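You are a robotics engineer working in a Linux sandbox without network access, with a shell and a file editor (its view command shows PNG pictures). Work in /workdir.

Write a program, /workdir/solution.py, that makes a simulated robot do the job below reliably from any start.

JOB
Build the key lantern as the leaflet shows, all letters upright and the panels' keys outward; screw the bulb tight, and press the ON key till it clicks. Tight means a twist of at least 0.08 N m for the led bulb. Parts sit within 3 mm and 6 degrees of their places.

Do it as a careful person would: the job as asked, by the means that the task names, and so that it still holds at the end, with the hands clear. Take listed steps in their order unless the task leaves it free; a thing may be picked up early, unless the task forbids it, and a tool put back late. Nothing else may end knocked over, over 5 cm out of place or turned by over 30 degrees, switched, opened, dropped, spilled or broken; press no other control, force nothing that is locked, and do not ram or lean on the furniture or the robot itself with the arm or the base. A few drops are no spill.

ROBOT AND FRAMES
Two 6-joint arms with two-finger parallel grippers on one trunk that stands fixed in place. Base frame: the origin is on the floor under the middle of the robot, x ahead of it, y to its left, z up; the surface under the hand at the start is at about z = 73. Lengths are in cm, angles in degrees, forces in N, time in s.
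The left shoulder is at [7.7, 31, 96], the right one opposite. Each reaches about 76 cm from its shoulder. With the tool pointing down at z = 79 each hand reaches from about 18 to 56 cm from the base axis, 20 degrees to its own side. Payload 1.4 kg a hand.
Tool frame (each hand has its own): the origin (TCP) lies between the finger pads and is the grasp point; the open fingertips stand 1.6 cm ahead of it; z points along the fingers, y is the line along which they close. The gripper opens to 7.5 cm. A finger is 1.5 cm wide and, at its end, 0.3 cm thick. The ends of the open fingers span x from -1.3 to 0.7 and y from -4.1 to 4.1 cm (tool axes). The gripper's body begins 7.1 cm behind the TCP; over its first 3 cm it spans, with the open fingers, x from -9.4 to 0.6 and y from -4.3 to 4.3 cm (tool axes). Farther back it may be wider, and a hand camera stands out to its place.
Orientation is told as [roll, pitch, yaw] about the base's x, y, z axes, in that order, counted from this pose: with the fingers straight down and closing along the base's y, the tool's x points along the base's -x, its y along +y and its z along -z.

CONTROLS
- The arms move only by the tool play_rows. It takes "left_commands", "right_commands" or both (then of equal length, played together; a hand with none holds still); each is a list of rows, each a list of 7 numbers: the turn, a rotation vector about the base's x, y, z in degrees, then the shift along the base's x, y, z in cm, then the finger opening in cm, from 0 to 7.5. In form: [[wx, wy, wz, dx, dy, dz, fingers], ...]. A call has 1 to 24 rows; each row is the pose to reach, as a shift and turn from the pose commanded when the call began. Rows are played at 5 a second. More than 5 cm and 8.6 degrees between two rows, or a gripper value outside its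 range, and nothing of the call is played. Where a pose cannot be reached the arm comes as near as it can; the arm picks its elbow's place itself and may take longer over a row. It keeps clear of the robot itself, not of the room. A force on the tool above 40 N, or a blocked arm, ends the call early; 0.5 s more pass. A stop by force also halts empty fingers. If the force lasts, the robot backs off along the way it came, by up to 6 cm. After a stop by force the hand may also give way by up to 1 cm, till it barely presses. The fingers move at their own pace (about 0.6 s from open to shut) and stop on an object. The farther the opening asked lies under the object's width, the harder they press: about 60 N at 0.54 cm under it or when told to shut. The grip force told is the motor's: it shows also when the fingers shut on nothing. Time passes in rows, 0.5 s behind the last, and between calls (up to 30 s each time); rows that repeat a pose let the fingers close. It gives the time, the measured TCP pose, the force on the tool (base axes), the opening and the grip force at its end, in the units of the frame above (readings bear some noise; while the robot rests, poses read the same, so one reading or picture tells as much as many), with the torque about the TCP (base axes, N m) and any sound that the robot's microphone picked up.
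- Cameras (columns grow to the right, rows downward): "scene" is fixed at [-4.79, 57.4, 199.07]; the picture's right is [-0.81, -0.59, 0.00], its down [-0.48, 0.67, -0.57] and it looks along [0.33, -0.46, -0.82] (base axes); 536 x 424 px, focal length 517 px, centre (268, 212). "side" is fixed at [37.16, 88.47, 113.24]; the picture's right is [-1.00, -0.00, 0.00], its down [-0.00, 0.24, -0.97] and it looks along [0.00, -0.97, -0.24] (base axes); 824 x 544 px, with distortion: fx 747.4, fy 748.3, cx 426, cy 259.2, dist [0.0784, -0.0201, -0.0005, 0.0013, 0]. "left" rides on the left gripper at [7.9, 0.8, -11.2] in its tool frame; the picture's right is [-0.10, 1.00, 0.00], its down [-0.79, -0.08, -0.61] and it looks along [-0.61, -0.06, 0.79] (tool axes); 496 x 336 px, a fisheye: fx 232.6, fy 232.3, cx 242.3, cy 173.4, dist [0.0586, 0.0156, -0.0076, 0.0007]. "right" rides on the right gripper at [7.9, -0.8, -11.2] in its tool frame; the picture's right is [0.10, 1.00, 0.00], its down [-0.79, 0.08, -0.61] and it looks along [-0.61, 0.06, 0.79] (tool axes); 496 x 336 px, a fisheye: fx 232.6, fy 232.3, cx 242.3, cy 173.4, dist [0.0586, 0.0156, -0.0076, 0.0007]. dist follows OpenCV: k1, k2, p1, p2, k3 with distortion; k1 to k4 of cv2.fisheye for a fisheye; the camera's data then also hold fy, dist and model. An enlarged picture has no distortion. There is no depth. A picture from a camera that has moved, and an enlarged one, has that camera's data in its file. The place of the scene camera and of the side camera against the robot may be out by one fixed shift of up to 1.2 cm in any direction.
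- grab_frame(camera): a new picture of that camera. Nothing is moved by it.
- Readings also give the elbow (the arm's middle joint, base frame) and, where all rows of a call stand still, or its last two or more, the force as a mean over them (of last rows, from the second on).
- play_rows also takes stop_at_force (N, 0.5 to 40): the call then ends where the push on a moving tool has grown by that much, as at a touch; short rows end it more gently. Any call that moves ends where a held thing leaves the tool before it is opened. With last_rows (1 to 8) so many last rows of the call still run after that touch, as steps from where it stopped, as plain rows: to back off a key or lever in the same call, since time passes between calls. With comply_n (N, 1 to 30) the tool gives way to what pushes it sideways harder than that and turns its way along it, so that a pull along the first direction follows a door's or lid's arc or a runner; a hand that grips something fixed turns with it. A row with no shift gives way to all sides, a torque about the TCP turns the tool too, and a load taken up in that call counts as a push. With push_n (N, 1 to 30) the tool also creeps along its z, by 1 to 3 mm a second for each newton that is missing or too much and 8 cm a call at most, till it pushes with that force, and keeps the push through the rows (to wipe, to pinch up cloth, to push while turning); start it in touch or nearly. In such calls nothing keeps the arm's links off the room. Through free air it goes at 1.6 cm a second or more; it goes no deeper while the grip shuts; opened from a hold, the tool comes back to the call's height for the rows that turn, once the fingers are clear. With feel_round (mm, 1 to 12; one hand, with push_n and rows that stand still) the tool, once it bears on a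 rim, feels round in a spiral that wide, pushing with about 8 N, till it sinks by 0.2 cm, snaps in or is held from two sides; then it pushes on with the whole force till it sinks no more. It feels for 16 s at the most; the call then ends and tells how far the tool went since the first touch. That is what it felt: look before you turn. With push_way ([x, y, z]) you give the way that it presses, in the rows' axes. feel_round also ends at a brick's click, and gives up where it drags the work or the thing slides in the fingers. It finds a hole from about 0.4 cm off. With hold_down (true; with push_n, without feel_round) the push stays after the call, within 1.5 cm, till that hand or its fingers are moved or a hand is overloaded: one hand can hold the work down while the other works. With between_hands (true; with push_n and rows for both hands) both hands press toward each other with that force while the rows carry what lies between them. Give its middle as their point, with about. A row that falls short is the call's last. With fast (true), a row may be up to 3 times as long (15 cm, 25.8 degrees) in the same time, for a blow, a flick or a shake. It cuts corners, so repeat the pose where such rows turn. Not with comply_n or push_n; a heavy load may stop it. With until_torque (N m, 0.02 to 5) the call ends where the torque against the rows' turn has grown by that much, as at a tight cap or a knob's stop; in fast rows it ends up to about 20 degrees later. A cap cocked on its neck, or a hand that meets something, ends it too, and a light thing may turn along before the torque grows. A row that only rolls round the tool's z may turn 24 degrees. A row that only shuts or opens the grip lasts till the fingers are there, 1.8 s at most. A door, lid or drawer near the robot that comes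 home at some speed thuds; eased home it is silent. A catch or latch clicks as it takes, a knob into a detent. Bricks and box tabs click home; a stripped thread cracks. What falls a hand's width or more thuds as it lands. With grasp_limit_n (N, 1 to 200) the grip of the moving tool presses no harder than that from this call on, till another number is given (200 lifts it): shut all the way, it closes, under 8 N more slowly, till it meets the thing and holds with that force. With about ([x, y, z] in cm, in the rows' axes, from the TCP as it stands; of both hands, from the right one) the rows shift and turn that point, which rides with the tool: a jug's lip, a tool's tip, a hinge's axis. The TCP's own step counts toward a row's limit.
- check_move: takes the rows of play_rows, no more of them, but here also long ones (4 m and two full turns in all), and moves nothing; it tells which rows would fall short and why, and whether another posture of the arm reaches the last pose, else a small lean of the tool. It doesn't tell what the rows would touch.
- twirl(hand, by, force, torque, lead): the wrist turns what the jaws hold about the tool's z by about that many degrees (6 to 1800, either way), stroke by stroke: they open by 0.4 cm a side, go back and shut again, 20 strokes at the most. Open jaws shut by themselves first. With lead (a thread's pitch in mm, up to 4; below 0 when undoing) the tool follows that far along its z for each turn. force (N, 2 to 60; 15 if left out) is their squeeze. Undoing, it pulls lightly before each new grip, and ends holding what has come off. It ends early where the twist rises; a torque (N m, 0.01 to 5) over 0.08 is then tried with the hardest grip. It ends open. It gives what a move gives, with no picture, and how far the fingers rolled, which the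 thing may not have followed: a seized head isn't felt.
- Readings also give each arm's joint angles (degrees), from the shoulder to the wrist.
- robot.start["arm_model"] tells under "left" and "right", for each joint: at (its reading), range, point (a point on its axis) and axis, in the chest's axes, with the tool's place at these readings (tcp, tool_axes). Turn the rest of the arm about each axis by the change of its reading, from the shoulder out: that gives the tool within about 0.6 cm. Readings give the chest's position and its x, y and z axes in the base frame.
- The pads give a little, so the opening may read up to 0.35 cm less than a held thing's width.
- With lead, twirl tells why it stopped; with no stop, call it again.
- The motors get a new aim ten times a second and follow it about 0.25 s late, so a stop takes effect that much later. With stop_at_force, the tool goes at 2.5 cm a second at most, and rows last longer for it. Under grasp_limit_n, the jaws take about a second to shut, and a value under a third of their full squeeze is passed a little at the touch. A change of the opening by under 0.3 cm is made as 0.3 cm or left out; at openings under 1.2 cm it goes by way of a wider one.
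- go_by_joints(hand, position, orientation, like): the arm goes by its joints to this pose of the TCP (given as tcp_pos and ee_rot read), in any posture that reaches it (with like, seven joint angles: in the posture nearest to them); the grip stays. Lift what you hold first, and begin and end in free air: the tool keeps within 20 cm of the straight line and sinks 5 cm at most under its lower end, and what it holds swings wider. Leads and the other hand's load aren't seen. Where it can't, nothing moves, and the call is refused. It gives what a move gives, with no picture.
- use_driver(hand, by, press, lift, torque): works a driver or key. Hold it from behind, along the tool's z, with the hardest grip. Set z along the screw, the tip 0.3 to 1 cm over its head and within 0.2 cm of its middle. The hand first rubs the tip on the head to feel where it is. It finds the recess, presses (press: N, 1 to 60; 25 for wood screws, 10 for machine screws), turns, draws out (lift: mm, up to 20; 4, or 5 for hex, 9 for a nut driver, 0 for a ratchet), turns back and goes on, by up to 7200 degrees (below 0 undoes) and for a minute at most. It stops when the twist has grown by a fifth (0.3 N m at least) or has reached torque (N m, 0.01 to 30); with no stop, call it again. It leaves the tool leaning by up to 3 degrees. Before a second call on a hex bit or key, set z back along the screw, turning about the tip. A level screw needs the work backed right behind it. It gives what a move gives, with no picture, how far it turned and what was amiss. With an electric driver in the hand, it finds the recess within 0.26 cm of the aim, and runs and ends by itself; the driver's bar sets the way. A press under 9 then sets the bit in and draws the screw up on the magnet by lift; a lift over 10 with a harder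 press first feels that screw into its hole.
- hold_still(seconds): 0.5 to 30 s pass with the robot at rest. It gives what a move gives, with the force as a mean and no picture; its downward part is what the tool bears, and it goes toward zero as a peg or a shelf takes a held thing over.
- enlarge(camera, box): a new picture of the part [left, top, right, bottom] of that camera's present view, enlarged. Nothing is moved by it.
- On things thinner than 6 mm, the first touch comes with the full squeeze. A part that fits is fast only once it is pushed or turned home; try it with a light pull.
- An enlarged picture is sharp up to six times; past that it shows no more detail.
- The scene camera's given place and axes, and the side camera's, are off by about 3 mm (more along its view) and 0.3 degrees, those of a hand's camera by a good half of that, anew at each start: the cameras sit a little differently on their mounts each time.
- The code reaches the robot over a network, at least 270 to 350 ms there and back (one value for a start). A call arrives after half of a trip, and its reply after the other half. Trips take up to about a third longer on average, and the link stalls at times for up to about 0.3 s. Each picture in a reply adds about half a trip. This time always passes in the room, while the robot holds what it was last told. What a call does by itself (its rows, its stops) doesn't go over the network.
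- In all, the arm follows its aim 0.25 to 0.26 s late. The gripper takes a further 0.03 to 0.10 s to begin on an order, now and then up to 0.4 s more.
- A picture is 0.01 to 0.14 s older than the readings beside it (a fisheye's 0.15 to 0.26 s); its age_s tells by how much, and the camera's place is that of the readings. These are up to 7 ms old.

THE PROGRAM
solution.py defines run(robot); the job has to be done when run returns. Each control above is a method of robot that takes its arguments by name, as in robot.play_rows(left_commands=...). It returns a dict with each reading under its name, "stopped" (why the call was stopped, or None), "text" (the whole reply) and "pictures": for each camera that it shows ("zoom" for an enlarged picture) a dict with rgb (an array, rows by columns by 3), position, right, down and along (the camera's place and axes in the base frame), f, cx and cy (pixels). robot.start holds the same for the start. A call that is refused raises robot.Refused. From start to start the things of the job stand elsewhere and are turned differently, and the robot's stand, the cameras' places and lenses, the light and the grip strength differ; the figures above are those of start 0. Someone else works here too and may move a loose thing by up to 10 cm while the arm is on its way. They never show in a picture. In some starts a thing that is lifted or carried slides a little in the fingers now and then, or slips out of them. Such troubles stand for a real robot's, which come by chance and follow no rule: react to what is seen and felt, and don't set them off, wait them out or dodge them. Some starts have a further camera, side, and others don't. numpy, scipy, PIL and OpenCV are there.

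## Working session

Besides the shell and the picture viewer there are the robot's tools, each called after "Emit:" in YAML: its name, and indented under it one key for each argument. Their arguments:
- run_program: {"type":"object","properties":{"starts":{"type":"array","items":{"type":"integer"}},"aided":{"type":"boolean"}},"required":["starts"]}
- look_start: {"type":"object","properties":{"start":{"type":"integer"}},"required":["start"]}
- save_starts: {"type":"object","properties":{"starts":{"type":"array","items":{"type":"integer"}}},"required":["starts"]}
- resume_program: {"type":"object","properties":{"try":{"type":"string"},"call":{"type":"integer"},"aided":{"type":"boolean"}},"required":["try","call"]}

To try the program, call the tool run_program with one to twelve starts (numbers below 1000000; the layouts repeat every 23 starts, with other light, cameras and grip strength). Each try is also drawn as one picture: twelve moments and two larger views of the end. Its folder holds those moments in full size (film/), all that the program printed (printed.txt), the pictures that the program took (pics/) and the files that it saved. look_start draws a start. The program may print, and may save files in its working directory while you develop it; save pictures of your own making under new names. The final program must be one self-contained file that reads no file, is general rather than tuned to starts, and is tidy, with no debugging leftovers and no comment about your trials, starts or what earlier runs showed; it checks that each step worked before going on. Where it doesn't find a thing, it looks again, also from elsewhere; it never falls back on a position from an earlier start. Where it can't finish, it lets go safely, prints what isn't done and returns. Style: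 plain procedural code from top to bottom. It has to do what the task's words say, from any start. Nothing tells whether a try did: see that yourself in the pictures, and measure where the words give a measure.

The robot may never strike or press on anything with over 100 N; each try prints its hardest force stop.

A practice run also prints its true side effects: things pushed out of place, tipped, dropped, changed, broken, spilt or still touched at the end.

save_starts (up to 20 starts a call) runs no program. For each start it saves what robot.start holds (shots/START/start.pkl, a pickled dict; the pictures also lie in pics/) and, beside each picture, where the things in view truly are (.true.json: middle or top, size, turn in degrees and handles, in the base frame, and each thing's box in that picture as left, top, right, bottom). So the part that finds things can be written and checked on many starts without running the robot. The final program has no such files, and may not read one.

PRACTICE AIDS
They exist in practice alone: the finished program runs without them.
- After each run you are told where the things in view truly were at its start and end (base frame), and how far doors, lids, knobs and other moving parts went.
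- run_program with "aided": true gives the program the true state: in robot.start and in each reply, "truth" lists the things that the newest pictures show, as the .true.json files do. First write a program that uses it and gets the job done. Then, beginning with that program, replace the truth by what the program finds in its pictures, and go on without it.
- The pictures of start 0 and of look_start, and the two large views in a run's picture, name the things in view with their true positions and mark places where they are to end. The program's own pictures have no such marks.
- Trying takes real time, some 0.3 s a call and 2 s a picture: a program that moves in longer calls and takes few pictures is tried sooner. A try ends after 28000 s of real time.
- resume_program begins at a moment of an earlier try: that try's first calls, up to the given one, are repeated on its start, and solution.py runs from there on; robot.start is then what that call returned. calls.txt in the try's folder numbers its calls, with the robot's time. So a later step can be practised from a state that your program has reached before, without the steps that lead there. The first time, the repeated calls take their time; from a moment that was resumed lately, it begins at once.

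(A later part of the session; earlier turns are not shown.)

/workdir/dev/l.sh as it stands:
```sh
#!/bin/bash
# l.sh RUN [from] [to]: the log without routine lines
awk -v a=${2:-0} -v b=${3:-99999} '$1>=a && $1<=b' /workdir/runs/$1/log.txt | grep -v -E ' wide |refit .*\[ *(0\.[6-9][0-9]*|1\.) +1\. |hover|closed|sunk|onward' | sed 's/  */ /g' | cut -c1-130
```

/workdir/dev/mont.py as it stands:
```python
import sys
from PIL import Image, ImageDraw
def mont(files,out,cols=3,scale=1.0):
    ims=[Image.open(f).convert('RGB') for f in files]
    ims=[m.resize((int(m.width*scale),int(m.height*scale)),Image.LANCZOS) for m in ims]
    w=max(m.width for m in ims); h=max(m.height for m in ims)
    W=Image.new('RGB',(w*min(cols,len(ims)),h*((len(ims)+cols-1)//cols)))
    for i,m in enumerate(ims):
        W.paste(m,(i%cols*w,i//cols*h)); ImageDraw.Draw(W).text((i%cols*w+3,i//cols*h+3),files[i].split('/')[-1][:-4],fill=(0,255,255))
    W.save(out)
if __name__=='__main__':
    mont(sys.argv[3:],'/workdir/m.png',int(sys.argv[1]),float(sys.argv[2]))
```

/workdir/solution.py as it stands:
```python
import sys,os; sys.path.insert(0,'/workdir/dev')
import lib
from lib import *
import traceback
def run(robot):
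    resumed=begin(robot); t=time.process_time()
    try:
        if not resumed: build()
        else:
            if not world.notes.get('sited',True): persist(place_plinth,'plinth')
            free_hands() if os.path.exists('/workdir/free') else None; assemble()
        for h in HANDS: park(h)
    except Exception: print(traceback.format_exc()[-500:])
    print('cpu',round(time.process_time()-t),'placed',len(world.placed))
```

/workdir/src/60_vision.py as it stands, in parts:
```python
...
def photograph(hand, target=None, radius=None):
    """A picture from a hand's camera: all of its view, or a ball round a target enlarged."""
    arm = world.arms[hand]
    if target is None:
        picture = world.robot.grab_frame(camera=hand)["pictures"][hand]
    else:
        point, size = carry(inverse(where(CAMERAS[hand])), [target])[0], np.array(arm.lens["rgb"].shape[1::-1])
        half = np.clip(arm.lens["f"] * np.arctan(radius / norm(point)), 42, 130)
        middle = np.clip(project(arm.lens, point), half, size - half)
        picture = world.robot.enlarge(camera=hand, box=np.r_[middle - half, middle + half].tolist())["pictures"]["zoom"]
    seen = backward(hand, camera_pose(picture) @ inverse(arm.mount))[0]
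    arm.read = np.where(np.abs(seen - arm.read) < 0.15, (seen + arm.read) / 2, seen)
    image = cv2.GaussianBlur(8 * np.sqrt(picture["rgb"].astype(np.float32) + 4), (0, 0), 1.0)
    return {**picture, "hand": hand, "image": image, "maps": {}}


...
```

```bash
cd /workdir && dev/l.sh 029_start5 | tail -50; echo; dev/l.sh 029_start2 | tail -50
```

```text
 91 c180 t=310 left keycap [-14.22 4.13 -1.92 45.41 -84.37 42.21]
 92 c180 t=310 plan keycap ('right', 101, 21, True)
 94 c184 t=318 refit keycap [0.83 4. 6.73 7.08 6.44]
 99 c199 t=346 identify keycap [ 0.86 10.72 5.13 1. ]
100 c199 t=346 left keycap [-17.58 8.62 -3.63 1.1 1.56 -10.75]
101 c199 t=346 plan keycap ('right', 22, 6, False)
110 c218 t=381 landed keycap [ 0.11 -0.04 0.04 -0.03 -0.19 -0.01]
113 c223 t=388 left keycap [ 0.05 0.01 0.08 -0.1 0.92 -0.68]
115 c230 t=401 refit keycap [0.76 4. 5.18 5.2 4.99]
116 c237 t=416 pressed (30, False, array([ 3.8 , 1.28, -5.93]))
117 c240 t=420 refit keycap [ 0.29 1. -3.84 -4.14 -inf]
118 c240 t=420 pressed keycap [ 0.08 0.02 0.1 0.08 -0.51 -0.66]
119 c240 t=420 TROUBLE keycap the ON key has not clicked
120 c242 t=423 refit keycap [ 0.36 1. -2.54 -inf -inf]
121 c244 t=427 refit keycap [ 0.38 4. -3.06 -2.35 -inf]
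122 c246 t=427 identify keycap [0.82 5.03 0.64 1. ]
123 c248 t=433 identify keycap [0.79 6.06 0.1 1. ]
124 c248 t=433 plan keycap ('right', 41, 38, False)
126 c252 t=440 refit keycap [0.76 4. 4.33 5.74 4.8 ]
133 c266 t=466 landed keycap [ 0.09 -0.06 0.07 -0.18 -0.06 0.06]
135 c267 t=466 seen keycap [ 0.06 0.01 0.13 -0.4 0.04 0.16]
138 c272 t=473 left keycap [ 0.16 -0.01 0.14 -0.55 0.22 -0.18]
139 c275 t=482 refit keycap [0.66 4. 4.93 5.01 4.75]
141 c284 t=500 pressed (30, False, array([ 0.62, 0.32, -1.15]))
143 c287 t=502 pressed keycap [ 0.05 0. 0.12 0.19 -0.46 0.96]
144 c287 t=502 TROUBLE keycap the ON key has not clicked
146 c291 t=508 refit keycap [0.66 4. 3.67 3.86 3.68]
148 c300 t=524 pressed (30, False, array([ 3.42, 1.07, -6.1 ]))
149 c303 t=529 refit keycap [ 0.31 12. -7.75 -6.35 -3.71]
150 c303 t=529 pressed keycap [ 0.09 0.02 0.11 0.39 -0.69 1.16]
151 c303 t=529 TROUBLE keycap the ON key has not clicked
152 c305 t=532 refit keycap [ 0.35 4. -4.64 -2.97 -3.37]
153 c307 t=535 refit keycap [ 0.38 12. -4.36 -4.86 -2.37]
154 c309 t=535 identify keycap [0.56 2.73 0.62 1. ]
156 c312 t=544 identify keycap [0.83 7.34 1.82 1. ]
157 c314 t=551 identify keycap [0.76 7.62 3.4 1. ]
158 c314 t=551 plan keycap ('right', 19, 30, False)
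167 c334 t=592 landed keycap [ 0.17 -0.05 0.1 -0.25 -0.36 0. ]
169 c335 t=592 seen keycap [ 0.04 -0. 0.07 -0.16 -0.26 0.04]
171 c340 t=600 refit keycap [ 0.86 4. 9.73 10.03 9.8 ]
172 c340 t=600 left keycap [ 0.09 -0. 0.1 -0.49 1.86 0.37]
173 c343 t=608 refit keycap [0.79 4. 6.96 8.21 8.07]
175 c352 t=625 pressed (30, False, array([ 0.72, 0.33, -1.06]))
177 c355 t=628 pressed keycap [ 0.08 0. 0.17 0.4 -0.57 1.4 ]
178 c355 t=628 TROUBLE keycap the ON key has not clicked
181 c363 t=639 refit keycap [0.75 4. 4.97 5. 4.68]
182 c370 t=653 pressed (30, False, array([ 3.53, 1.08, -5.83]))
183 c373 t=658 refit keycap [ 0.36 4. -2.98 -2.28 -inf]
184 c373 t=658 pressed keycap [ 0.09 -0. 0.14 0.36 -0.69 1.6 ]
185 c373 t=658 TROUBLE keycap the ON key has not clicked

 30 c56 t=104 rack post 1 (np.float64(3.8), np.False_, False)
 31 c57 t=104 rack post 2 (np.float64(10.7), np.True_, False)
 32 c58 t=104 rack post 3 (np.float64(4.3), np.False_, False)
 33 c59 t=104 rack post 4 (np.float64(3.5), np.False_, False)
 34 c63 t=112 rack panel 1 (np.float64(35.1), np.False_, (12, np.float64(0.0)))
 35 c64 t=112 rack panel 2 (np.float64(45.3), np.False_, (12, np.float64(1.0)))
 36 c65 t=112 rack panel 3 (np.float64(31.3), np.False_, (8, np.float64(0.5)))
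 37 c66 t=112 rack panel 4 (np.float64(20.4), np.False_, (4, np.float64(0.0)))
 38 c66 t=112 SURVEYED 
 39 c66 t=112 site [ 35.36 -0.31 71.54 170.27 820.68]
 43 c78 t=138 refit plinth [ 0.85 4. 27.6 38.76 37.43]
 45 c88 t=157 identify plinth [ 0.74 48.26 34.75 1. ]
 46 c88 t=157 DONE plinth 
 47 c88 t=157 plan keycap ('right', 190, 11, True)
 48 c90 t=165 refit keycap [0.75 4. 5.42 5.45 5.35]
 54 c107 t=199 identify keycap [0.72 5.45 0.01 1. ]
 55 c109 t=204 identify keycap [0.75 7.14 0.76 1. ]
 56 c109 t=204 left keycap [ 10.98 11.66 -2.07 116.12 -28.05 108.96]
 57 c109 t=204 plan keycap ('left', 96, 22, True)
 58 c111 t=210 refit keycap [0.78 4. 6.02 6.02 5.8 ]
 64 c127 t=237 identify keycap [0.8 9.33 3.06 1. ]
 65 c127 t=237 left keycap [ 15.76 1.31 -3.77 2.02 0.13 110.44]
 66 c127 t=237 plan keycap ('left', 24, 7, False)
 75 c142 t=264 landed keycap [-0.19 0.04 -0.03 -0.02 0.31 -0.19]
 79 c148 t=275 left keycap [-0.11 -0.03 0.08 -0.31 -0.32 0.13]
 82 c162 t=305 pressed (30, False, array([ 0.73, 0.59, -1.03]))
 83 c165 t=308 refit keycap [ 0.79 12. 5.18 7.01 7.16]
 84 c165 t=308 pressed keycap [ 0. -0. 0.17 0.76 -0.72 4.73]
 85 c165 t=308 TROUBLE keycap the ON key has not clicked
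 88 c171 t=315 refit keycap [0.75 4. 5.28 5.5 5.22]
 89 c178 t=330 pressed (30, False, array([ 1.46, 1.37, -2.92]))
 90 c181 t=333 refit keycap [ 0.27 4. -5.51 -5.34 -inf]
 91 c181 t=333 pressed keycap [ 0.12 -0.01 0.16 0.65 -0.82 4.86]
 92 c181 t=333 TROUBLE keycap the ON key has not clicked
 93 c183 t=336 refit keycap [ 0.24 1. -5.91 -inf -inf]
 94 c185 t=341 refit keycap [ 0.2 1. -7.21 -inf -inf]
 95 c187 t=341 identify keycap [0.75 5.41 0.01 1. ]
 96 c189 t=347 identify keycap [0.7 5.25 0.44 1. ]
 97 c189 t=347 plan keycap ('left', 96, 59, True)
 98 c193 t=362 refit keycap [ 0.86 4. 10.05 10.73 10.03]
101 c200 t=371 refit keycap [0.79 4. 4.92 5.11 4.5 ]
104 c208 t=387 identify keycap [ 0.88 11.48 3.64 1. ]
105 c208 t=387 left keycap [ 15.02 10.82 -3.79 -0.67 1.39 -67.35]
106 c208 t=387 plan keycap ('left', 26, 9, False)
107 c210 t=392 refit keycap [ 0.79 12. 7.37 7.87 7.9 ]
115 c224 t=415 landed keycap [-0.09 -0.15 -0.02 -0.52 0.03 -0.01]
118 c229 t=421 left keycap [-0.02 -0.11 0.06 -0.22 -0. -0.19]
121 c240 t=447 pressed (23, True, array([ 0.42, 0.51, -0.77]))
123 c243 t=450 pressed keycap [ 0. -0.06 0.06 0.17 -0.54 0.07]
124 c243 t=450 DONE keycap 
```

View /workdir/runs/029_start1/film.png

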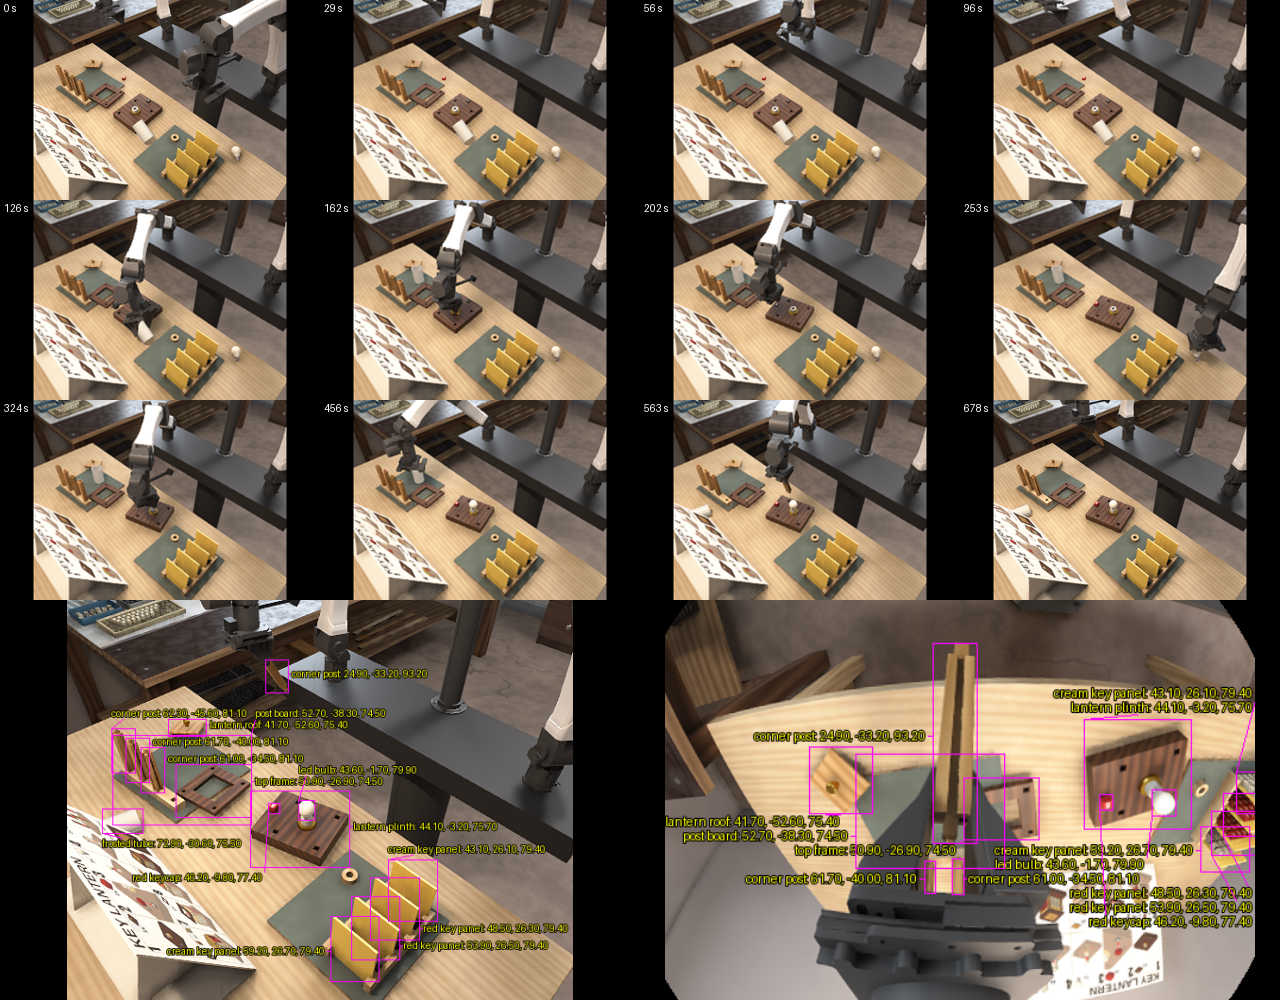

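```bash
cd /workdir && sed -n '125,145p' runs/029_start1/log.txt | cut -c1-150; echo; awk '$1>=268 && $1<=300' runs/029_start1/texts.txt | cut -c1-330
```

```text
124 c267 t=506 landed tube [-0.14 -0.23  0.1  -0.34  0.13  0.27]
125 c268 t=508 sunk tube [-0.17 -0.22  0.03 -0.24  0.56 -0.41]
126 c272 t=512 refit tube [ 0.95  1.   26.32 24.72 23.83]
127 c272 t=512 left tube [0.03 0.01 0.11 0.01 0.09 0.33]
128 c272 t=512 DONE tube 
129 c272 t=512 plan post 1 ('right', 12, 30, False)
130 c275 t=521 refit post 1 [ 0.75 12.    5.63 23.82 24.6 ]
131 c279 t=526 refit post 1 [ 0.78  4.   27.46 27.96 25.67]
132 c283 t=534 closed post 1 [ 4.84 -2.38 -0.21 -0.05  0.33 -5.15 -0.44]
133 c285 t=537 TROUBLE post 1 the fingers missed the post 1
134 c287 t=541 refit post 1 [ 0.75  4.    2.97 25.57 19.59]
135 c287 t=541 plan post 1 ('right', 12, 31, False)
136 c289 t=545 refit post 1 [ 0.83  1.   37.48 36.34 34.91]
137 c293 t=550 refit post 1 [ 0.87  1.   40.4  38.5  37.01]
138 c295 t=554 closed post 1 [ 1.71  0.03 -0.09 -0.02  0.03 -0.04  0.06]
139 c297 t=556 refit post 1 [ 0.88  1.   40.99 37.64 36.36]
140 c297 t=556 onward post 1 (0, 1, 6)
141 c299 t=560 refit post 1 [ 0.87  1.   40.02 37.91 36.55]
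142 c299 t=560 lost plinth 
143 c301 t=563 identify plinth [ 0.59 22.06 13.43  1.  ]
144 c304 t=572 identify plinth [ 0.6  24.41 24.41  1.  ]

268 play_rows {} [6] t: 507.5 | left_tcp_pos: [21.27, 48.59, 98.96] | left_ee_rot: [-0.8, -11.7, 56.0] | left_force: [0.2, -0.3, 0.4] | left_mean force: [0.16, -0.14, 0.17] | left_torque: [0.02, -0.02, 0.0] | left_gripper_width: 4.47 | left_grip_force: 0.0 | right_tcp_pos: [43.12, -0.5, 81.71] | right_ee_rot: [-3.8, -0.7, 140.3]
269 play_rows {} [2] t: 508.8 | left_tcp_pos: [21.27, 48.59, 98.96] | left_ee_rot: [-0.8, -11.7, 56.0] | left_force: [0.3, -0.1, -0.2] | left_torque: [0.03, 0.03, 0.01] | left_gripper_width: 4.47 | left_grip_force: 0.0 | right_tcp_pos: [43.21, -0.46, 81.98] | right_ee_rot: [-4.1, -0.4, 140.9] | right_force: [3.1, 1.3, -0.7] | ri
270 play_rows {'grasp_limit_n': 200} [4] t: 510.4 | left_tcp_pos: [21.27, 48.59, 98.96] | left_ee_rot: [-0.8, -11.7, 56.0] | left_force: [0.6, -0.1, 0.2] | left_mean force: [0.17, -0.13, 0.12] | left_torque: [0.02, -0.03, -0.02] | left_gripper_width: 4.47 | left_grip_force: 0.1 | right_tcp_pos: [43.29, -0.59, 81.91] | right_ee_r
271 play_rows {} [6] t: 512.5 | left_tcp_pos: [21.27, 48.59, 98.96] | left_ee_rot: [-0.8, -11.7, 56.0] | left_force: [-0.5, 0.1, -0.2] | left_torque: [-0.02, 0.01, 0.0] | left_gripper_width: 4.47 | left_grip_force: 0.0 | right_tcp_pos: [43.27, -0.73, 85.9] | right_ee_rot: [-4.0, -0.3, 140.8] | right_force: [-0.2, -0.3, -1.4] | r
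272 enlarge {'camera': 'right', 'box': [148.76049147873118, 33.72858595630491, 333.4378308761532, 218.4059253537269]} [] 2.30 times; it has an f, cx and cy of its own
273 play_rows {} [24] t: 519.2 | left_tcp_pos: [21.27, 48.59, 98.96] | left_ee_rot: [-0.8, -11.7, 56.0] | left_force: [0.1, -0.3, -0.6] | left_torque: [-0.02, -0.01, 0.0] | left_gripper_width: 4.47 | left_grip_force: 0.1 | right_tcp_pos: [59.79, -29.48, 96.13] | right_ee_rot: [1.5, -34.3, 3.4] | right_force: [-3.7, -1.0, -1.2] |
274 play_rows {} [3] t: 520.7 | left_tcp_pos: [21.27, 48.59, 98.96] | left_ee_rot: [-0.8, -11.7, 56.0] | left_force: [1.1, 0.0, -1.0] | left_torque: [0.01, -0.01, -0.02] | left_gripper_width: 4.47 | left_grip_force: 0.0 | right_tcp_pos: [61.29, -29.52, 91.46] | right_ee_rot: [1.7, -35.3, 3.4] | right_force: [0.3, -0.4, 2.3] | ri
275 enlarge {'camera': 'right', 'box': [139.87987943199528, 0.0, 365.1663506277773, 225.28647119578207]} [] 1.72 times; it has an f, cx and cy of its own
276 play_rows {} [4] t: 523.1 | left_tcp_pos: [21.27, 48.59, 98.96] | left_ee_rot: [-0.8, -11.7, 56.0] | left_force: [-0.2, -0.8, 0.4] | left_torque: [-0.01, 0.06, -0.01] | left_gripper_width: 4.47 | left_grip_force: 0.1 | right_tcp_pos: [60.57, -29.06, 90.69] | right_ee_rot: [0.4, -43.4, 5.8] | right_force: [4.9, -0.6, -0.4] | 
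277 play_rows {} [3] t: 524.5 | left_tcp_pos: [21.27, 48.59, 98.96] | left_ee_rot: [-0.8, -11.7, 56.0] | left_force: [0.5, 0.0, 0.3] | left_torque: [0.01, -0.02, -0.02] | left_gripper_width: 4.47 | left_grip_force: 0.0 | right_tcp_pos: [60.52, -29.16, 90.4] | right_ee_rot: [0.5, -43.3, 4.8] | right_force: [3.8, -0.7, 0.7] | righ
278 play_rows {} [3] t: 526.0 | left_tcp_pos: [21.27, 48.59, 98.96] | left_ee_rot: [-0.8, -11.7, 56.0] | left_force: [0.5, 0.0, -0.4] | left_torque: [-0.02, 0.01, -0.03] | left_gripper_width: 4.47 | left_grip_force: 0.1 | right_tcp_pos: [60.51, -29.15, 90.38] | right_ee_rot: [0.3, -43.4, 5.4] | right_force: [2.8, -0.7, 0.0] | ri
279 enlarge {'camera': 'right', 'box': [131.06757303294404, 0.0, 376.5407004804344, 245.47312744749036]} [] 1.55 times; it has an f, cx and cy of its own
280 play_rows {} [5] t: 528.5 | left_tcp_pos: [21.27, 48.59, 98.96] | left_ee_rot: [-0.8, -11.7, 56.0] | left_force: [0.2, -0.3, -0.4] | left_torque: [0.0, -0.02, 0.03] | left_gripper_width: 4.47 | left_grip_force: 0.2 | right_tcp_pos: [60.4, -28.97, 88.92] | right_ee_rot: [0.5, -47.3, 5.7] | right_force: [5.0, 0.2, 0.7] | right
281 play_rows {} [4] t: 530.2 | left_tcp_pos: [21.27, 48.59, 98.96] | left_ee_rot: [-0.8, -11.7, 56.0] | left_force: [0.4, 0.4, 0.3] | left_torque: [0.0, -0.02, -0.02] | left_gripper_width: 4.47 | left_grip_force: 0.1 | right_tcp_pos: [60.34, -29.05, 88.61] | right_ee_rot: [0.3, -47.0, 5.7] | right_force: [0.5, 0.5, 1.2] | right
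282 play_rows {} [4] t: 531.9 | left_tcp_pos: [21.27, 48.59, 98.96] | left_ee_rot: [-0.8, -11.7, 56.0] | left_force: [0.5, 0.3, 0.2] | left_torque: [0.0, -0.02, 0.01] | left_gripper_width: 4.47 | left_grip_force: 0.1 | right_tcp_pos: [60.33, -29.0, 88.36] | right_ee_rot: [0.4, -46.8, 5.7] | right_force: [2.0, -0.2, 1.9] | right_
283 play_rows {'grasp_limit_n': 50} [4] t: 533.5 | left_tcp_pos: [21.27, 48.59, 98.96] | left_ee_rot: [-0.8, -11.7, 56.0] | left_force: [0.0, 0.3, 0.3] | left_mean force: [-0.06, 0.01, 0.31] | left_torque: [-0.03, -0.04, 0.0] | left_gripper_width: 4.47 | left_grip_force: 0.1 | right_tcp_pos: [60.53, -29.02, 88.62] | right_ee_rot
284 play_rows {'grasp_limit_n': 200} [4] t: 535.1 | left_tcp_pos: [21.27, 48.59, 98.96] | left_ee_rot: [-0.8, -11.7, 56.0] | left_force: [-0.8, 0.1, -0.6] | left_mean force: [-0.05, 0.08, -0.04] | left_torque: [-0.03, 0.01, -0.03] | left_gripper_width: 4.47 | left_grip_force: 0.1 | right_tcp_pos: [60.56, -29.02, 88.65] | right_e
285 play_rows {} [6] t: 537.2 | left_tcp_pos: [21.27, 48.59, 98.96] | left_ee_rot: [-0.8, -11.7, 56.0] | left_force: [0.7, -0.2, -1.0] | left_torque: [0.01, 0.01, 0.0] | left_gripper_width: 4.47 | left_grip_force: 0.0 | right_tcp_pos: [60.43, -29.11, 92.38] | right_ee_rot: [0.4, -47.1, 5.6] | right_force: [-0.2, 0.0, -1.9] | rig
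286 play_rows {} [13] t: 540.8 | left_tcp_pos: [21.27, 48.59, 98.96] | left_ee_rot: [-0.8, -11.7, 56.0] | left_force: [0.5, 0.2, -0.4] | left_torque: [0.0, 0.04, 0.0] | left_gripper_width: 4.47 | left_grip_force: 0.1 | right_tcp_pos: [57.53, -27.79, 94.23] | right_ee_rot: [-25.3, -6.9, 56.7] | right_force: [-3.2, -1.1, -0.9] | r
287 enlarge {'camera': 'right', 'box': [181.06486014703734, 8.90505876741625, 353.01168560638115, 180.85188422676006]} [] 2.32 times; it has an f, cx and cy of its own
288 play_rows {} [14] t: 545.2 | left_tcp_pos: [21.27, 48.59, 98.96] | left_ee_rot: [-0.8, -11.7, 56.0] | left_force: [-0.1, -0.1, 0.6] | left_torque: [-0.02, 0.0, -0.01] | left_gripper_width: 4.47 | left_grip_force: 0.2 | right_tcp_pos: [60.31, -29.07, 90.81] | right_ee_rot: [1.6, -35.0, 4.1] | right_force: [-3.5, -0.6, -0.1] |
289 enlarge {'camera': 'right', 'box': [135.28048309104997, 0.0, 358.1937729796763, 222.9132898886263]} [] 1.74 times; it has an f, cx and cy of its own
290 play_rows {} [3] t: 547.4 | left_tcp_pos: [21.27, 48.59, 98.96] | left_ee_rot: [-0.8, -11.7, 56.0] | left_force: [0.5, -0.4, 0.2] | left_torque: [-0.02, 0.01, -0.04] | left_gripper_width: 4.47 | left_grip_force: 0.0 | right_tcp_pos: [59.89, -28.82, 88.72] | right_ee_rot: [0.8, -33.5, 4.6] | right_force: [-0.2, 1.0, 1.0] | ri
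291 play_rows {} [2] t: 548.7 | left_tcp_pos: [21.27, 48.59, 98.96] | left_ee_rot: [-0.8, -11.7, 56.0] | left_force: [0.6, -0.7, 0.3] | left_torque: [-0.04, 0.0, -0.01] | left_gripper_width: 4.47 | left_grip_force: 0.0 | right_tcp_pos: [60.28, -28.84, 89.07] | right_ee_rot: [0.9, -34.6, 4.9] | right_force: [-0.2, 0.0, -0.7] | ri
292 play_rows {} [2] t: 549.9 | left_tcp_pos: [21.27, 48.59, 98.96] | left_ee_rot: [-0.8, -11.7, 56.0] | left_force: [-0.4, 0.2, -0.3] | left_torque: [0.01, -0.02, -0.06] | left_gripper_width: 4.47 | left_grip_force: 0.1 | right_tcp_pos: [60.54, -28.87, 89.21] | right_ee_rot: [0.8, -35.3, 4.9] | right_force: [-1.2, -0.3, -1.3] |
293 enlarge {'camera': 'right', 'box': [129.19527254171726, 0.0, 366.89860472209597, 237.7033321803787]} [] 1.62 times; it has an f, cx and cy of its own
294 play_rows {} [4] t: 552.3 | left_tcp_pos: [21.27, 48.59, 98.96] | left_ee_rot: [-0.8, -11.7, 56.0] | left_force: [0.2, -0.3, 0.3] | left_torque: [-0.02, -0.01, 0.0] | left_gripper_width: 4.47 | left_grip_force: 0.2 | right_tcp_pos: [60.4, -28.92, 86.72] | right_ee_rot: [0.9, -34.8, 4.8] | right_force: [1.0, -0.4, 2.6] | righ
295 play_rows {'grasp_limit_n': 50} [4] t: 554.0 | left_tcp_pos: [21.27, 48.59, 98.96] | left_ee_rot: [-0.8, -11.7, 56.0] | left_force: [-0.1, -0.4, -0.3] | left_mean force: [-0.12, 0.03, -0.12] | left_torque: [-0.01, 0.05, 0.0] | left_gripper_width: 4.47 | left_grip_force: 0.0 | right_tcp_pos: [60.45, -28.93, 86.81] | right_ee_
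296 play_rows {} [6] t: 556.0 | left_tcp_pos: [21.27, 48.59, 98.96] | left_ee_rot: [-0.9, -11.7, 56.0] | left_force: [-0.2, 0.3, 0.1] | left_torque: [0.0, -0.01, 0.0] | left_gripper_width: 4.47 | left_grip_force: 0.1 | right_tcp_pos: [60.47, -28.94, 90.77] | right_ee_rot: [0.9, -35.0, 4.8] | right_force: [0.3, 0.0, -0.6] | right
297 enlarge {'camera': 'right', 'box': [116.29090794795863, 0.0, 376.29090794795866, 260.0]} [] 1.45 times; it has an f, cx and cy of its own
298 play_rows {} [13] t: 560.3 | left_tcp_pos: [21.27, 48.59, 98.96] | left_ee_rot: [-0.9, -11.7, 56.0] | left_force: [0.0, 0.7, 0.0] | left_torque: [0.02, 0.03, 0.02] | left_gripper_width: 4.47 | left_grip_force: 0.0 | right_tcp_pos: [49.01, -3.92, 89.65] | right_ee_rot: [2.2, -34.0, 16.0] | right_force: [-1.3, -1.9, -0.8] | ri
299 enlarge {'camera': 'right', 'box': [117.44729206554945, 0.0, 377.44729206554945, 260.0]} [] 1.45 times; it has an f, cx and cy of its own
300 play_rows {} [5] t: 563.1 | left_tcp_pos: [21.27, 48.59, 98.96] | left_ee_rot: [-0.9, -11.7, 56.0] | left_force: [0.6, 0.5, 0.5] | left_torque: [-0.02, -0.03, 0.0] | left_gripper_width: 4.47 | left_grip_force: 0.1 | right_tcp_pos: [42.8, -6.52, 90.89] | right_ee_rot: [0.0, -12.4, 15.6] | right_force: [-3.2, -1.6, -2.0] | rig
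```

```bash
cd /workdir && cat > dev/t.py <<'E'
import sys,re
# t.py RUN from to hand : compact call texts
run,a,b=sys.argv[1],int(sys.argv[2]),int(sys.argv[3]); h=sys.argv[4] if len(sys.argv)>4 else None
for l in open(f'/workdir/runs/{run}/texts.txt'):
    n=int(l.split()[0])
    if a<=n<=b:
        parts=l.strip().split(' | ')
        if 'enlarge' in parts[0] or 'grab_frame' in parts[0]: print(n,'pic'); continue
        o={'left':'right_','right':'left_'}.get(h,'zzz')
        print(' '.join(p.replace(f'{h}_','') for p in parts if not p.startswith(o)).replace('play_rows ','').replace(', ',' ').replace('gripper_width','w').replace('grip_force','gf').replace('tcp_pos','p').replace('ee_rot','r')[:260])
E
grep -n push_n runs/029_start{1,2,5}/texts.txt | cut -d: -f1,3 | cut -c1-40 | awk '{print $1}' | tr '\n' ' '; echo; python3 dev/t.py 029_start1 135 140 right; python3 dev/t.py 029_start2 157 162 left;  python3 dev/t.py 029_start2 236 240 left; python3 dev/t.py 029_start5 279 284 right; grep -l "snap" runs/*/texts.txt runs/*/printed.txt
```

```text
runs/029_start1/texts.txt:137 runs/029_start1/texts.txt:138 runs/029_start1/texts.txt:139 runs/029_start2/texts.txt:159 runs/029_start2/texts.txt:160 runs/029_start2/texts.txt:161 runs/029_start2/texts.txt:162 runs/029_start2/texts.txt:175 runs/029_start2/texts.txt:176 runs/029_start2/texts.txt:177 runs/029_start2/texts.txt:178 runs/029_start2/texts.txt:238 runs/029_start2/texts.txt:239 runs/029_start2/texts.txt:240 runs/029_start5/texts.txt:103 runs/029_start5/texts.txt:104 runs/029_start5/texts.txt:105 runs/029_start5/texts.txt:106 runs/029_start5/texts.txt:147 runs/029_start5/texts.txt:148 runs/029_start5/texts.txt:149 runs/029_start5/texts.txt:150 runs/029_start5/texts.txt:234 runs/029_start5/texts.txt:235 runs/029_start5/texts.txt:236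 runs/029_start5/texts.txt:237 runs/029_start5/texts.txt:281 runs/029_start5/texts.txt:282 runs/029_start5/texts.txt:283 runs/029_start5/texts.txt:284 runs/029_start5/texts.txt:297 runs/029_start5/texts.txt:298 runs/029_start5/texts.txt:299 runs/029_start5/texts.txt:300 runs/029_start5/texts.txt:349 runs/029_start5/texts.txt:350 runs/029_start5/texts.txt:351 runs/029_start5/texts.txt:352 runs/029_start5/texts.txt:367 runs/029_start5/texts.txt:368 runs/029_start5/texts.txt:369 runs/029_start5/texts.txt:370 
135 pic
136 {} [2] t: 231.7 p: [46.02 -8.85 80.05] r: [-3.4 -1.5 106.5] force: [-0.1 0.4 1.6] torque: [-0.01 -0.01 -0.03] w: 0.0 gf: 38.0 right joints allow a turn about the tool's z of: [200.0 -40.0]
137 {'push_n': 8} [8] t: 234.1 p: [46.3 -8.73 79.82] r: [-4.1 -1.4 106.5] force: [-1.9 0.5 7.6] mean force: [-0.97 0.02 4.54] torque: [0.01 0.09 -0.03] w: 0.0 gf: 37.6 right joints allow a turn about the tool's z of: [200.0 -40.0]
138 {'push_n': 16} [8] t: 236.6 p: [46.4 -8.76 79.61] r: [-4.4 -0.8 106.6] force: [-3.5 -0.3 14.7] mean force: [-2.73 0.01 11.89] torque: [-0.02 0.12 -0.02] w: 0.0 gf: 37.6 right joints allow a turn about the tool's z of: [200.0 -40.0]
139 {'push_n': 23} [8] t: 239.0 p: [46.33 -8.77 79.37] r: [-4.2 0.1 106.7] force: [-6.0 -1.0 21.6] mean force: [-5.98 -0.53 19.48] torque: [0.03 0.18 0.02] w: 0.0 gf: 38.0 right joints allow a turn about the tool's z of: [200.0 -40.0] heard: snap
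140 go_by_joints {'hand': 'right' 'position': [46.321191971149005 -8.746336212476086 79.3795142401017] 'orientation': [-4.2024496426624856 0.08943056288733375 106.67585254642536]} [] t: 240.2 p: [46.28 -8.81 79.89] r: [-4.2 0.5 106.7] force: [-0.8 1.8 4.9] tor
157 {} [2] t: 293.6 p: [20.21 48.55 100.41] r: [1.1 -14.2 46.8] force: [0.2 1.8 0.3] torque: [0.02 -0.01 -0.01] w: 2.58 gf: 0.1 right joints allow a turn about the tool's z of: [40.0 -200.0]
158 {} [2] t: 294.8 p: [20.2 48.56 100.41] r: [1.1 -14.2 46.8] force: [0.5 0.5 0.0] torque: [0.01 -0.05 -0.01] w: 2.58 gf: 0.1 right joints allow a turn about the tool's z of: [40.0 -200.0]
159 {'push_n': 8} [8] t: 297.3 p: [20.19 48.55 100.4] r: [1.1 -14.2 46.8] force: [1.4 0.8 0.8] mean force: [0.71 0.63 0.68] torque: [-0.01 -0.06 -0.03] w: 2.58 gf: 0.0 right joints allow a turn about the tool's z of: [40.0 -200.0]
160 {'push_n': 16} [8] t: 299.8 p: [20.18 48.54 100.4] r: [1.1 -14.2 46.9] force: [0.5 0.6 0.5] mean force: [0.77 0.83 0.31] torque: [0.01 0.02 -0.02] w: 2.58 gf: 0.0 right joints allow a turn about the tool's z of: [40.0 -200.0]
161 {'push_n': 23} [8] t: 302.2 p: [20.17 48.54 100.39] r: [1.1 -14.2 46.9] force: [0.8 0.9 1.4] mean force: [0.59 0.75 0.66] torque: [-0.02 -0.04 0.01] w: 2.58 gf: 0.1 right joints allow a turn about the tool's z of: [40.0 -200.0]
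162 {'push_n': 30} [8] t: 304.7 p: [20.17 48.52 100.39] r: [1.1 -14.2 46.9] force: [1.1 1.0 -0.1] mean force: [0.75 0.75 0.5] torque: [-0.03 0.0 -0.01] w: 2.58 gf: 0.1 right joints allow a turn about the tool's z of: [40.0 -200.0]
236 pic
237 {} [2] t: 439.3 p: [20.24 48.82 100.35] r: [1.1 -14.6 46.2] force: [1.3 0.2 0.6] torque: [0.03 0.0 0.01] w: 2.61 gf: 0.0 right joints allow a turn about the tool's z of: [40.0 -200.0]
238 {'push_n': 8} [8] t: 441.7 p: [20.23 48.81 100.34] r: [1.1 -14.6 46.2] force: [0.1 1.0 0.0] mean force: [0.91 0.57 0.58] torque: [0.02 0.0 0.01] w: 2.61 gf: 0.1 right joints allow a turn about the tool's z of: [40.0 -200.0]
239 {'push_n': 16} [8] t: 444.2 p: [20.22 48.81 100.34] r: [1.1 -14.5 46.2] force: [1.0 2.0 0.3] mean force: [0.97 0.98 0.37] torque: [0.02 0.05 0.03] w: 2.61 gf: 0.1 right joints allow a turn about the tool's z of: [40.0 -200.0]
240 {'push_n': 23} [8] t: 446.6 p: [20.21 48.8 100.34] r: [1.1 -14.5 46.2] force: [1.2 1.9 1.8] mean force: [1.03 0.65 0.45] torque: [0.04 0.05 0.04] w: 2.61 gf: 0.1 right joints allow a turn about the tool's z of: [40.0 -200.0] heard: snap
279 {} [2] t: 488.1 p: [48.16 -6.12 80.28] r: [2.2 -2.3 -62.4] force: [-0.1 -0.3 1.1] torque: [-0.04 0.0 0.01] w: 0.0 gf: 42.0 right joints allow a turn about the tool's z of: [30.0 -210.0]
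280 {} [2] t: 489.4 p: [48.16 -6.18 80.17] r: [2.3 -2.3 -62.4] force: [0.3 -0.4 0.4] torque: [-0.03 0.02 0.0] w: 0.0 gf: 41.7 right joints allow a turn about the tool's z of: [30.0 -210.0]
281 {'push_n': 8} [8] t: 491.9 p: [48.62 -6.03 79.62] r: [3.3 -2.3 -62.5] force: [-1.8 0.0 4.4] mean force: [-0.33 -0.26 3.01] torque: [-0.03 0.04 -0.04] w: 0.0 gf: 41.6 right joints allow a turn about the tool's z of: [30.0 -210.0]
282 {'push_n': 16} [8] t: 494.4 p: [48.65 -5.91 79.35] r: [3.4 -1.0 -62.3] force: [-3.2 -3.0 14.7] mean force: [-1.85 -2.08 10.62] torque: [-0.07 0.1 0.02] w: 0.0 gf: 41.7 right joints allow a turn about the tool's z of: [30.0 -210.0]
283 {'push_n': 23} [8] t: 496.9 p: [48.7 -5.91 79.17] r: [3.6 0.2 -62.2] force: [-4.6 -5.1 21.4] mean force: [-4.07 -4.2 18.5] torque: [-0.08 0.14 0.01] w: 0.0 gf: 42.6 right joints allow a turn about the tool's z of: [30.0 -210.0]
284 {'push_n': 30} [8] t: 499.5 p: [48.77 -5.88 78.99] r: [3.3 1.5 -61.7] force: [-6.1 -7.0 27.4] mean force: [-6.18 -6.66 25.45] torque: [-0.07 0.18 0.03] w: 0.0 gf: 42.1 right joints allow a turn about the tool's z of: [30.0 -210.0]
runs/023_start0/texts.txt
runs/026_start3/texts.txt
runs/029_start1/texts.txt
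runs/029_start2/texts.txt
```

```bash
cd /workdir && ls; ls *.png | head -30; grep -il leaflet runs/00*/solution.py | head
```

```text
all.txt
dev
m.png
m1.png
pics
resume.txt
runs
shots
solution.py
src
start0
m.png
m1.png
```

```bash
cd /workdir && grep -n "snap" runs/023_start0/texts.txt runs/026_start3/texts.txt | cut -c1-60; n=$(grep "snap" runs/026_start3/texts.txt | head -1| cut -d' ' -f1); python3 dev/t.py 026_start3 $((n-6)) $((n+3)) right;  n=$(grep "snap" runs/023_start0/texts.txt | head -1| cut -d' ' -f1); python3 dev/t.py 023_start0 $((n-8)) $((n+3)) left;python3 dev/t.py 023_start0 $((n-8)) $((n+3)) right; cat runs/023_start0/solution.py | tail -40; ls pics | head
```

```text
runs/023_start0/texts.txt:9:86 play_rows {} [5] t: 150.3 | l
runs/026_start3/texts.txt:12:91 play_rows {'push_n': 16} [8]
85 {} [2] t: 142.9 p: [40.53 -13.24 80.91] r: [1.7 6.1 -70.3] force: [-1.4 -0.4 -0.5] torque: [0.01 -0.02 0.05] w: 0.0 gf: 44.1 right joints allow a turn about the tool's z of: [30.0 -210.0]
86 pic
87 {} [2] t: 144.6 p: [40.33 -13.51 79.85] r: [1.1 6.4 -70.6] force: [-0.4 1.0 0.2] torque: [-0.04 0.02 -0.05] w: 0.0 gf: 43.9 right joints allow a turn about the tool's z of: [30.0 -210.0]
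88 {} [2] t: 146.0 p: [40.74 -13.31 80.12] r: [2.0 6.4 -70.2] force: [-1.6 -0.6 -1.3] torque: [-0.01 0.03 0.0] w: 0.0 gf: 44.3 right joints allow a turn about the tool's z of: [30.0 -210.0]
89 {} [2] t: 147.3 p: [40.35 -13.44 79.87] r: [1.3 6.4 -70.3] force: [-0.2 0.4 -0.3] torque: [-0.02 0.01 0.01] w: 0.0 gf: 43.8 right joints allow a turn about the tool's z of: [30.0 -210.0]
90 {'push_n': 8} [8] t: 149.8 p: [40.57 -13.3 79.54] r: [2.0 6.4 -70.2] force: [-0.6 -1.7 7.9] mean force: [-0.18 -0.88 3.51] torque: [-0.05 0.04 0.0] w: 0.0 gf: 44.4 right joints allow a turn about the tool's z of: [30.0 -210.0]
91 {'push_n': 16} [8] t: 152.2 p: [40.53 -13.23 79.42] r: [2.0 7.2 -70.5] force: [-2.5 -5.6 15.8] mean force: [-1.94 -3.82 13.14] torque: [-0.19 0.03 -0.02] w: 0.0 gf: 43.9 right joints allow a turn about the tool's z of: [30.0 -210.0] heard: snap
92 go_by_joints {'hand': 'right' 'position': [40.542105280011 -13.22623765154064 79.41308467140497] 'orientation': [2.0036185921926752 7.199596409989188 -70.48582235487882]} [] t: 153.3 p: [40.54 -13.32 79.62] r: [1.9 7.4 -70.6] force: [0.4 -1.4 4.9] torque: [
93 {} [5] t: 155.1 p: [40.46 -13.35 83.01] r: [1.7 6.2 -70.1] force: [-0.3 -0.8 -1.2] torque: [0.02 -0.03 -0.01] w: 0.0 gf: 44.1 right joints allow a turn about the tool's z of: [30.0 -210.0]
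94 pic
78 {} [5] t: 139.6 p: [21.01 48.81 100.1] r: [0.3 -14.1 49.6] force: [0.7 0.5 0.0] mean force: [0.27 0.42 0.43] torque: [-0.02 0.02 -0.01] w: 7.5 gf: 0.1 right joints allow a turn about the tool's z of: [70.0 -170.0]
79 pic
80 {} [5] t: 142.2 p: [21.01 48.81 100.1] r: [0.3 -14.1 49.6] force: [0.9 -0.3 0.9] mean force: [0.29 0.3 0.37] torque: [0.02 0.02 0.05] w: 7.5 gf: 0.0 right joints allow a turn about the tool's z of: [70.0 -170.0]
81 pic
82 {} [5] t: 144.7 p: [21.01 48.81 100.1] r: [0.3 -14.1 49.6] force: [0.6 0.6 -0.9] mean force: [0.48 0.4 0.53] torque: [0.04 -0.01 0.02] w: 7.5 gf: 0.2 right joints allow a turn about the tool's z of: [70.0 -170.0]
83 pic
84 {} [5] t: 147.3 p: [21.01 48.81 100.1] r: [0.3 -14.1 49.6] force: [1.0 -0.3 -0.5] mean force: [0.13 0.36 0.36] torque: [-0.03 0.02 0.01] w: 7.5 gf: 0.1 right joints allow a turn about the tool's z of: [70.0 -170.0]
85 pic
86 {} [5] t: 150.3 p: [20.99 48.82 100.1] r: [0.4 -14.1 49.6] force: [-0.3 0.0 0.4] mean force: [0.3 0.53 0.31] torque: [0.0 0.0 0.01] w: 7.5 gf: 0.1 right joints allow a turn about the tool's z of: [70.0 -170.0] heard: snap stops so far: 1 stopped in row 5 (r
87 go_by_joints {'hand': 'right' 'position': [46.61193597102662 -7.107228566103653 79.13706128224128] 'orientation': [4.814325008588976 -41.49668582107889 -17.620518405526045]} [] t: 151.4 p: [20.99 48.82 100.1] r: [0.4 -14.1 49.6] force: [-0.1 0.6 0.3] torque
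88 pic
78 {} [5] t: 139.6 p: [46.64 -7.21 79.26] r: [5.6 -42.3 -17.7] force: [-0.7 -0.1 3.1] mean force: [0.0 -0.8 3.09] torque: [-0.05 -0.06 0.02] w: 1.7 gf: 27.0 right joints allow a turn about the tool's z of: [70.0 -170.0]
79 pic
80 {} [5] t: 142.2 p: [46.43 -7.06 79.11] r: [5.1 -41.7 -17.0] force: [2.3 -1.0 3.3] mean force: [2.11 -1.33 2.81] torque: [-0.05 -0.11 0.03] w: 1.7 gf: 27.1 right joints allow a turn about the tool's z of: [70.0 -170.0]
81 pic
82 {} [5] t: 144.7 p: [46.24 -7.04 78.96] r: [5.0 -41.0 -17.3] force: [4.6 -0.6 5.9] mean force: [3.86 -1.82 5.7] torque: [-0.01 -0.16 0.01] w: 1.7 gf: 27.2 right joints allow a turn about the tool's z of: [70.0 -170.0]
83 pic
84 {} [5] t: 147.3 p: [46.2 -6.98 78.82] r: [4.4 -40.5 -16.8] force: [3.1 -0.3 9.8] mean force: [3.52 -1.02 9.13] torque: [-0.06 -0.2 0.02] w: 1.7 gf: 26.8 right joints allow a turn about the tool's z of: [70.0 -170.0]
85 pic
86 {} [5] t: 150.3 p: [46.61 -7.1 79.15] r: [4.8 -41.5 -17.6] force: [-0.8 -0.5 4.1] mean force: [5.34 0.11 14.69] torque: [0.02 -0.03 0.01] w: 1.7 gf: 27.5 right joints allow a turn about the tool's z of: [70.0 -170.0] heard: snap stops so far: 1 stopped in r
87 go_by_joints {'hand': 'right' 'position': [46.61193597102662 -7.107228566103653 79.13706128224128] 'orientation': [4.814325008588976 -41.49668582107889 -17.620518405526045]} [] t: 151.4 p: [46.69 -7.17 79.21] r: [4.8 -41.7 -17.7] force: [-1.2 0.3 1.8] torqu
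88 pic
import sys,os; sys.path.insert(0,'/workdir/dev')
import lib
from lib import *
import traceback
def run(robot):
    resumed=begin(robot); t=time.process_time()
    try:
        name,hand,seat='keycap','right',SEATS['keycap'][0]
        for F in (4,8,12,16,22,30,10,0):
            bear(hand,name,where('plinth')@shift(z=np.full(5,.1))@seat,np.outer([F]*5,(0,0,-1)))
            r=world.notes['reply']
            renew_slack(hand, np.full(6, 6)); check_hold(hand,name,.5,.05); m=misfit(name,seat)
            print(F,m[:3,3],turn_of(m),r['right_mean force'],r['text'].split('allow a turn')[1][40:][:150].replace('\n',' '),[k for k in r if 'sound' in k or 'heard' in k])
        bear(hand,name,where('plinth')@shift(z=np.linspace(.1,.8,6))@seat,np.zeros((6,3)))
        renew_slack(hand, np.full(6, 6)); check_hold(hand,name,.5,.05); m=misfit(name,seat)
        print(m[:3,3],turn_of(m),world.notes['reply']['right_force'])
    except Exception: traceback.print_exc(file=sys.stdout)
```

```bash
cd /workdir && ls runs/00*/pics | head -40; grep -l "leaf" runs/*/solution.py | head -3; ls -la runs/001_start*/ | head -30
```

```text
runs/003_start8/pics:
000_left.json
000_left.png
000_right.json
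000_right.png
000_scene.json
000_scene.png
000_side.json
000_side.png

runs/004_start0/pics:
000_left.json
000_left.png
000_right.json
000_right.png
000_scene.json
000_scene.png
000_side.json
000_side.png
001_zoom.json
001_zoom.png
002_zoom.json
002_zoom.png
003_zoom.json
003_zoom.png
004_zoom.json
004_zoom.png
005_zoom.json
005_zoom.png

runs/005_start0/pics:
000_left.json
000_left.png
000_right.json
000_right.png
000_scene.json
000_scene.png
000_side.json
000_side.png
004_left.json
runs/004_start0/solution.py
runs/019_start47/solution.py
runs/019_start48/solution.pyls: cannot access 'runs/001_start*/': No such file or directory
```

```bash
cd /workdir && cat runs/004_start0/solution.py | head -30; python3 dev/mont.py 3 0.9 runs/004_start0/pics/00[1-5]_zoom.png; python3 -c "
from PIL import Image; print(Image.open('/workdir/m.png').size)"
```

```text
import numpy as np
from PIL import Image
def save(r,name):
    for c,p in r['pictures'].items():
        Image.fromarray(p['rgb']).save(f'{name}_{c}.png')
        print(name,c,{a:(b if a!='rgb' else b.shape) for a,b in p.items()})
def run(robot):
    r=robot.enlarge(camera='scene',box=[115,40,265,210]); save(r,'leaf'); print(r['text'], r.keys())
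    r=robot.enlarge(camera='scene',box=[115,60,205,150]); save(r,'leaf1')
    r=robot.enlarge(camera='scene',box=[210,170,310,260]); save(r,'plinth')
    r=robot.enlarge(camera='side',box=[150,320,450,530]); save(r,'panels')
    r=robot.enlarge(camera='side',box=[255,195,435,325]); save(r,'posts')
    r=robot.play_rows(left_commands=[[0,0,0,0,0,0,7.5]]); print(r['text'], r.keys(), r['pictures'].keys())
    r=robot.check_move(left_commands=[[0,0,0,20,-40,0,7.5],[0,0,0,30,-60,-10,7.5],[0,-50,0,30,-60,-10,7.5]]); print(r)
(2223, 976)
```

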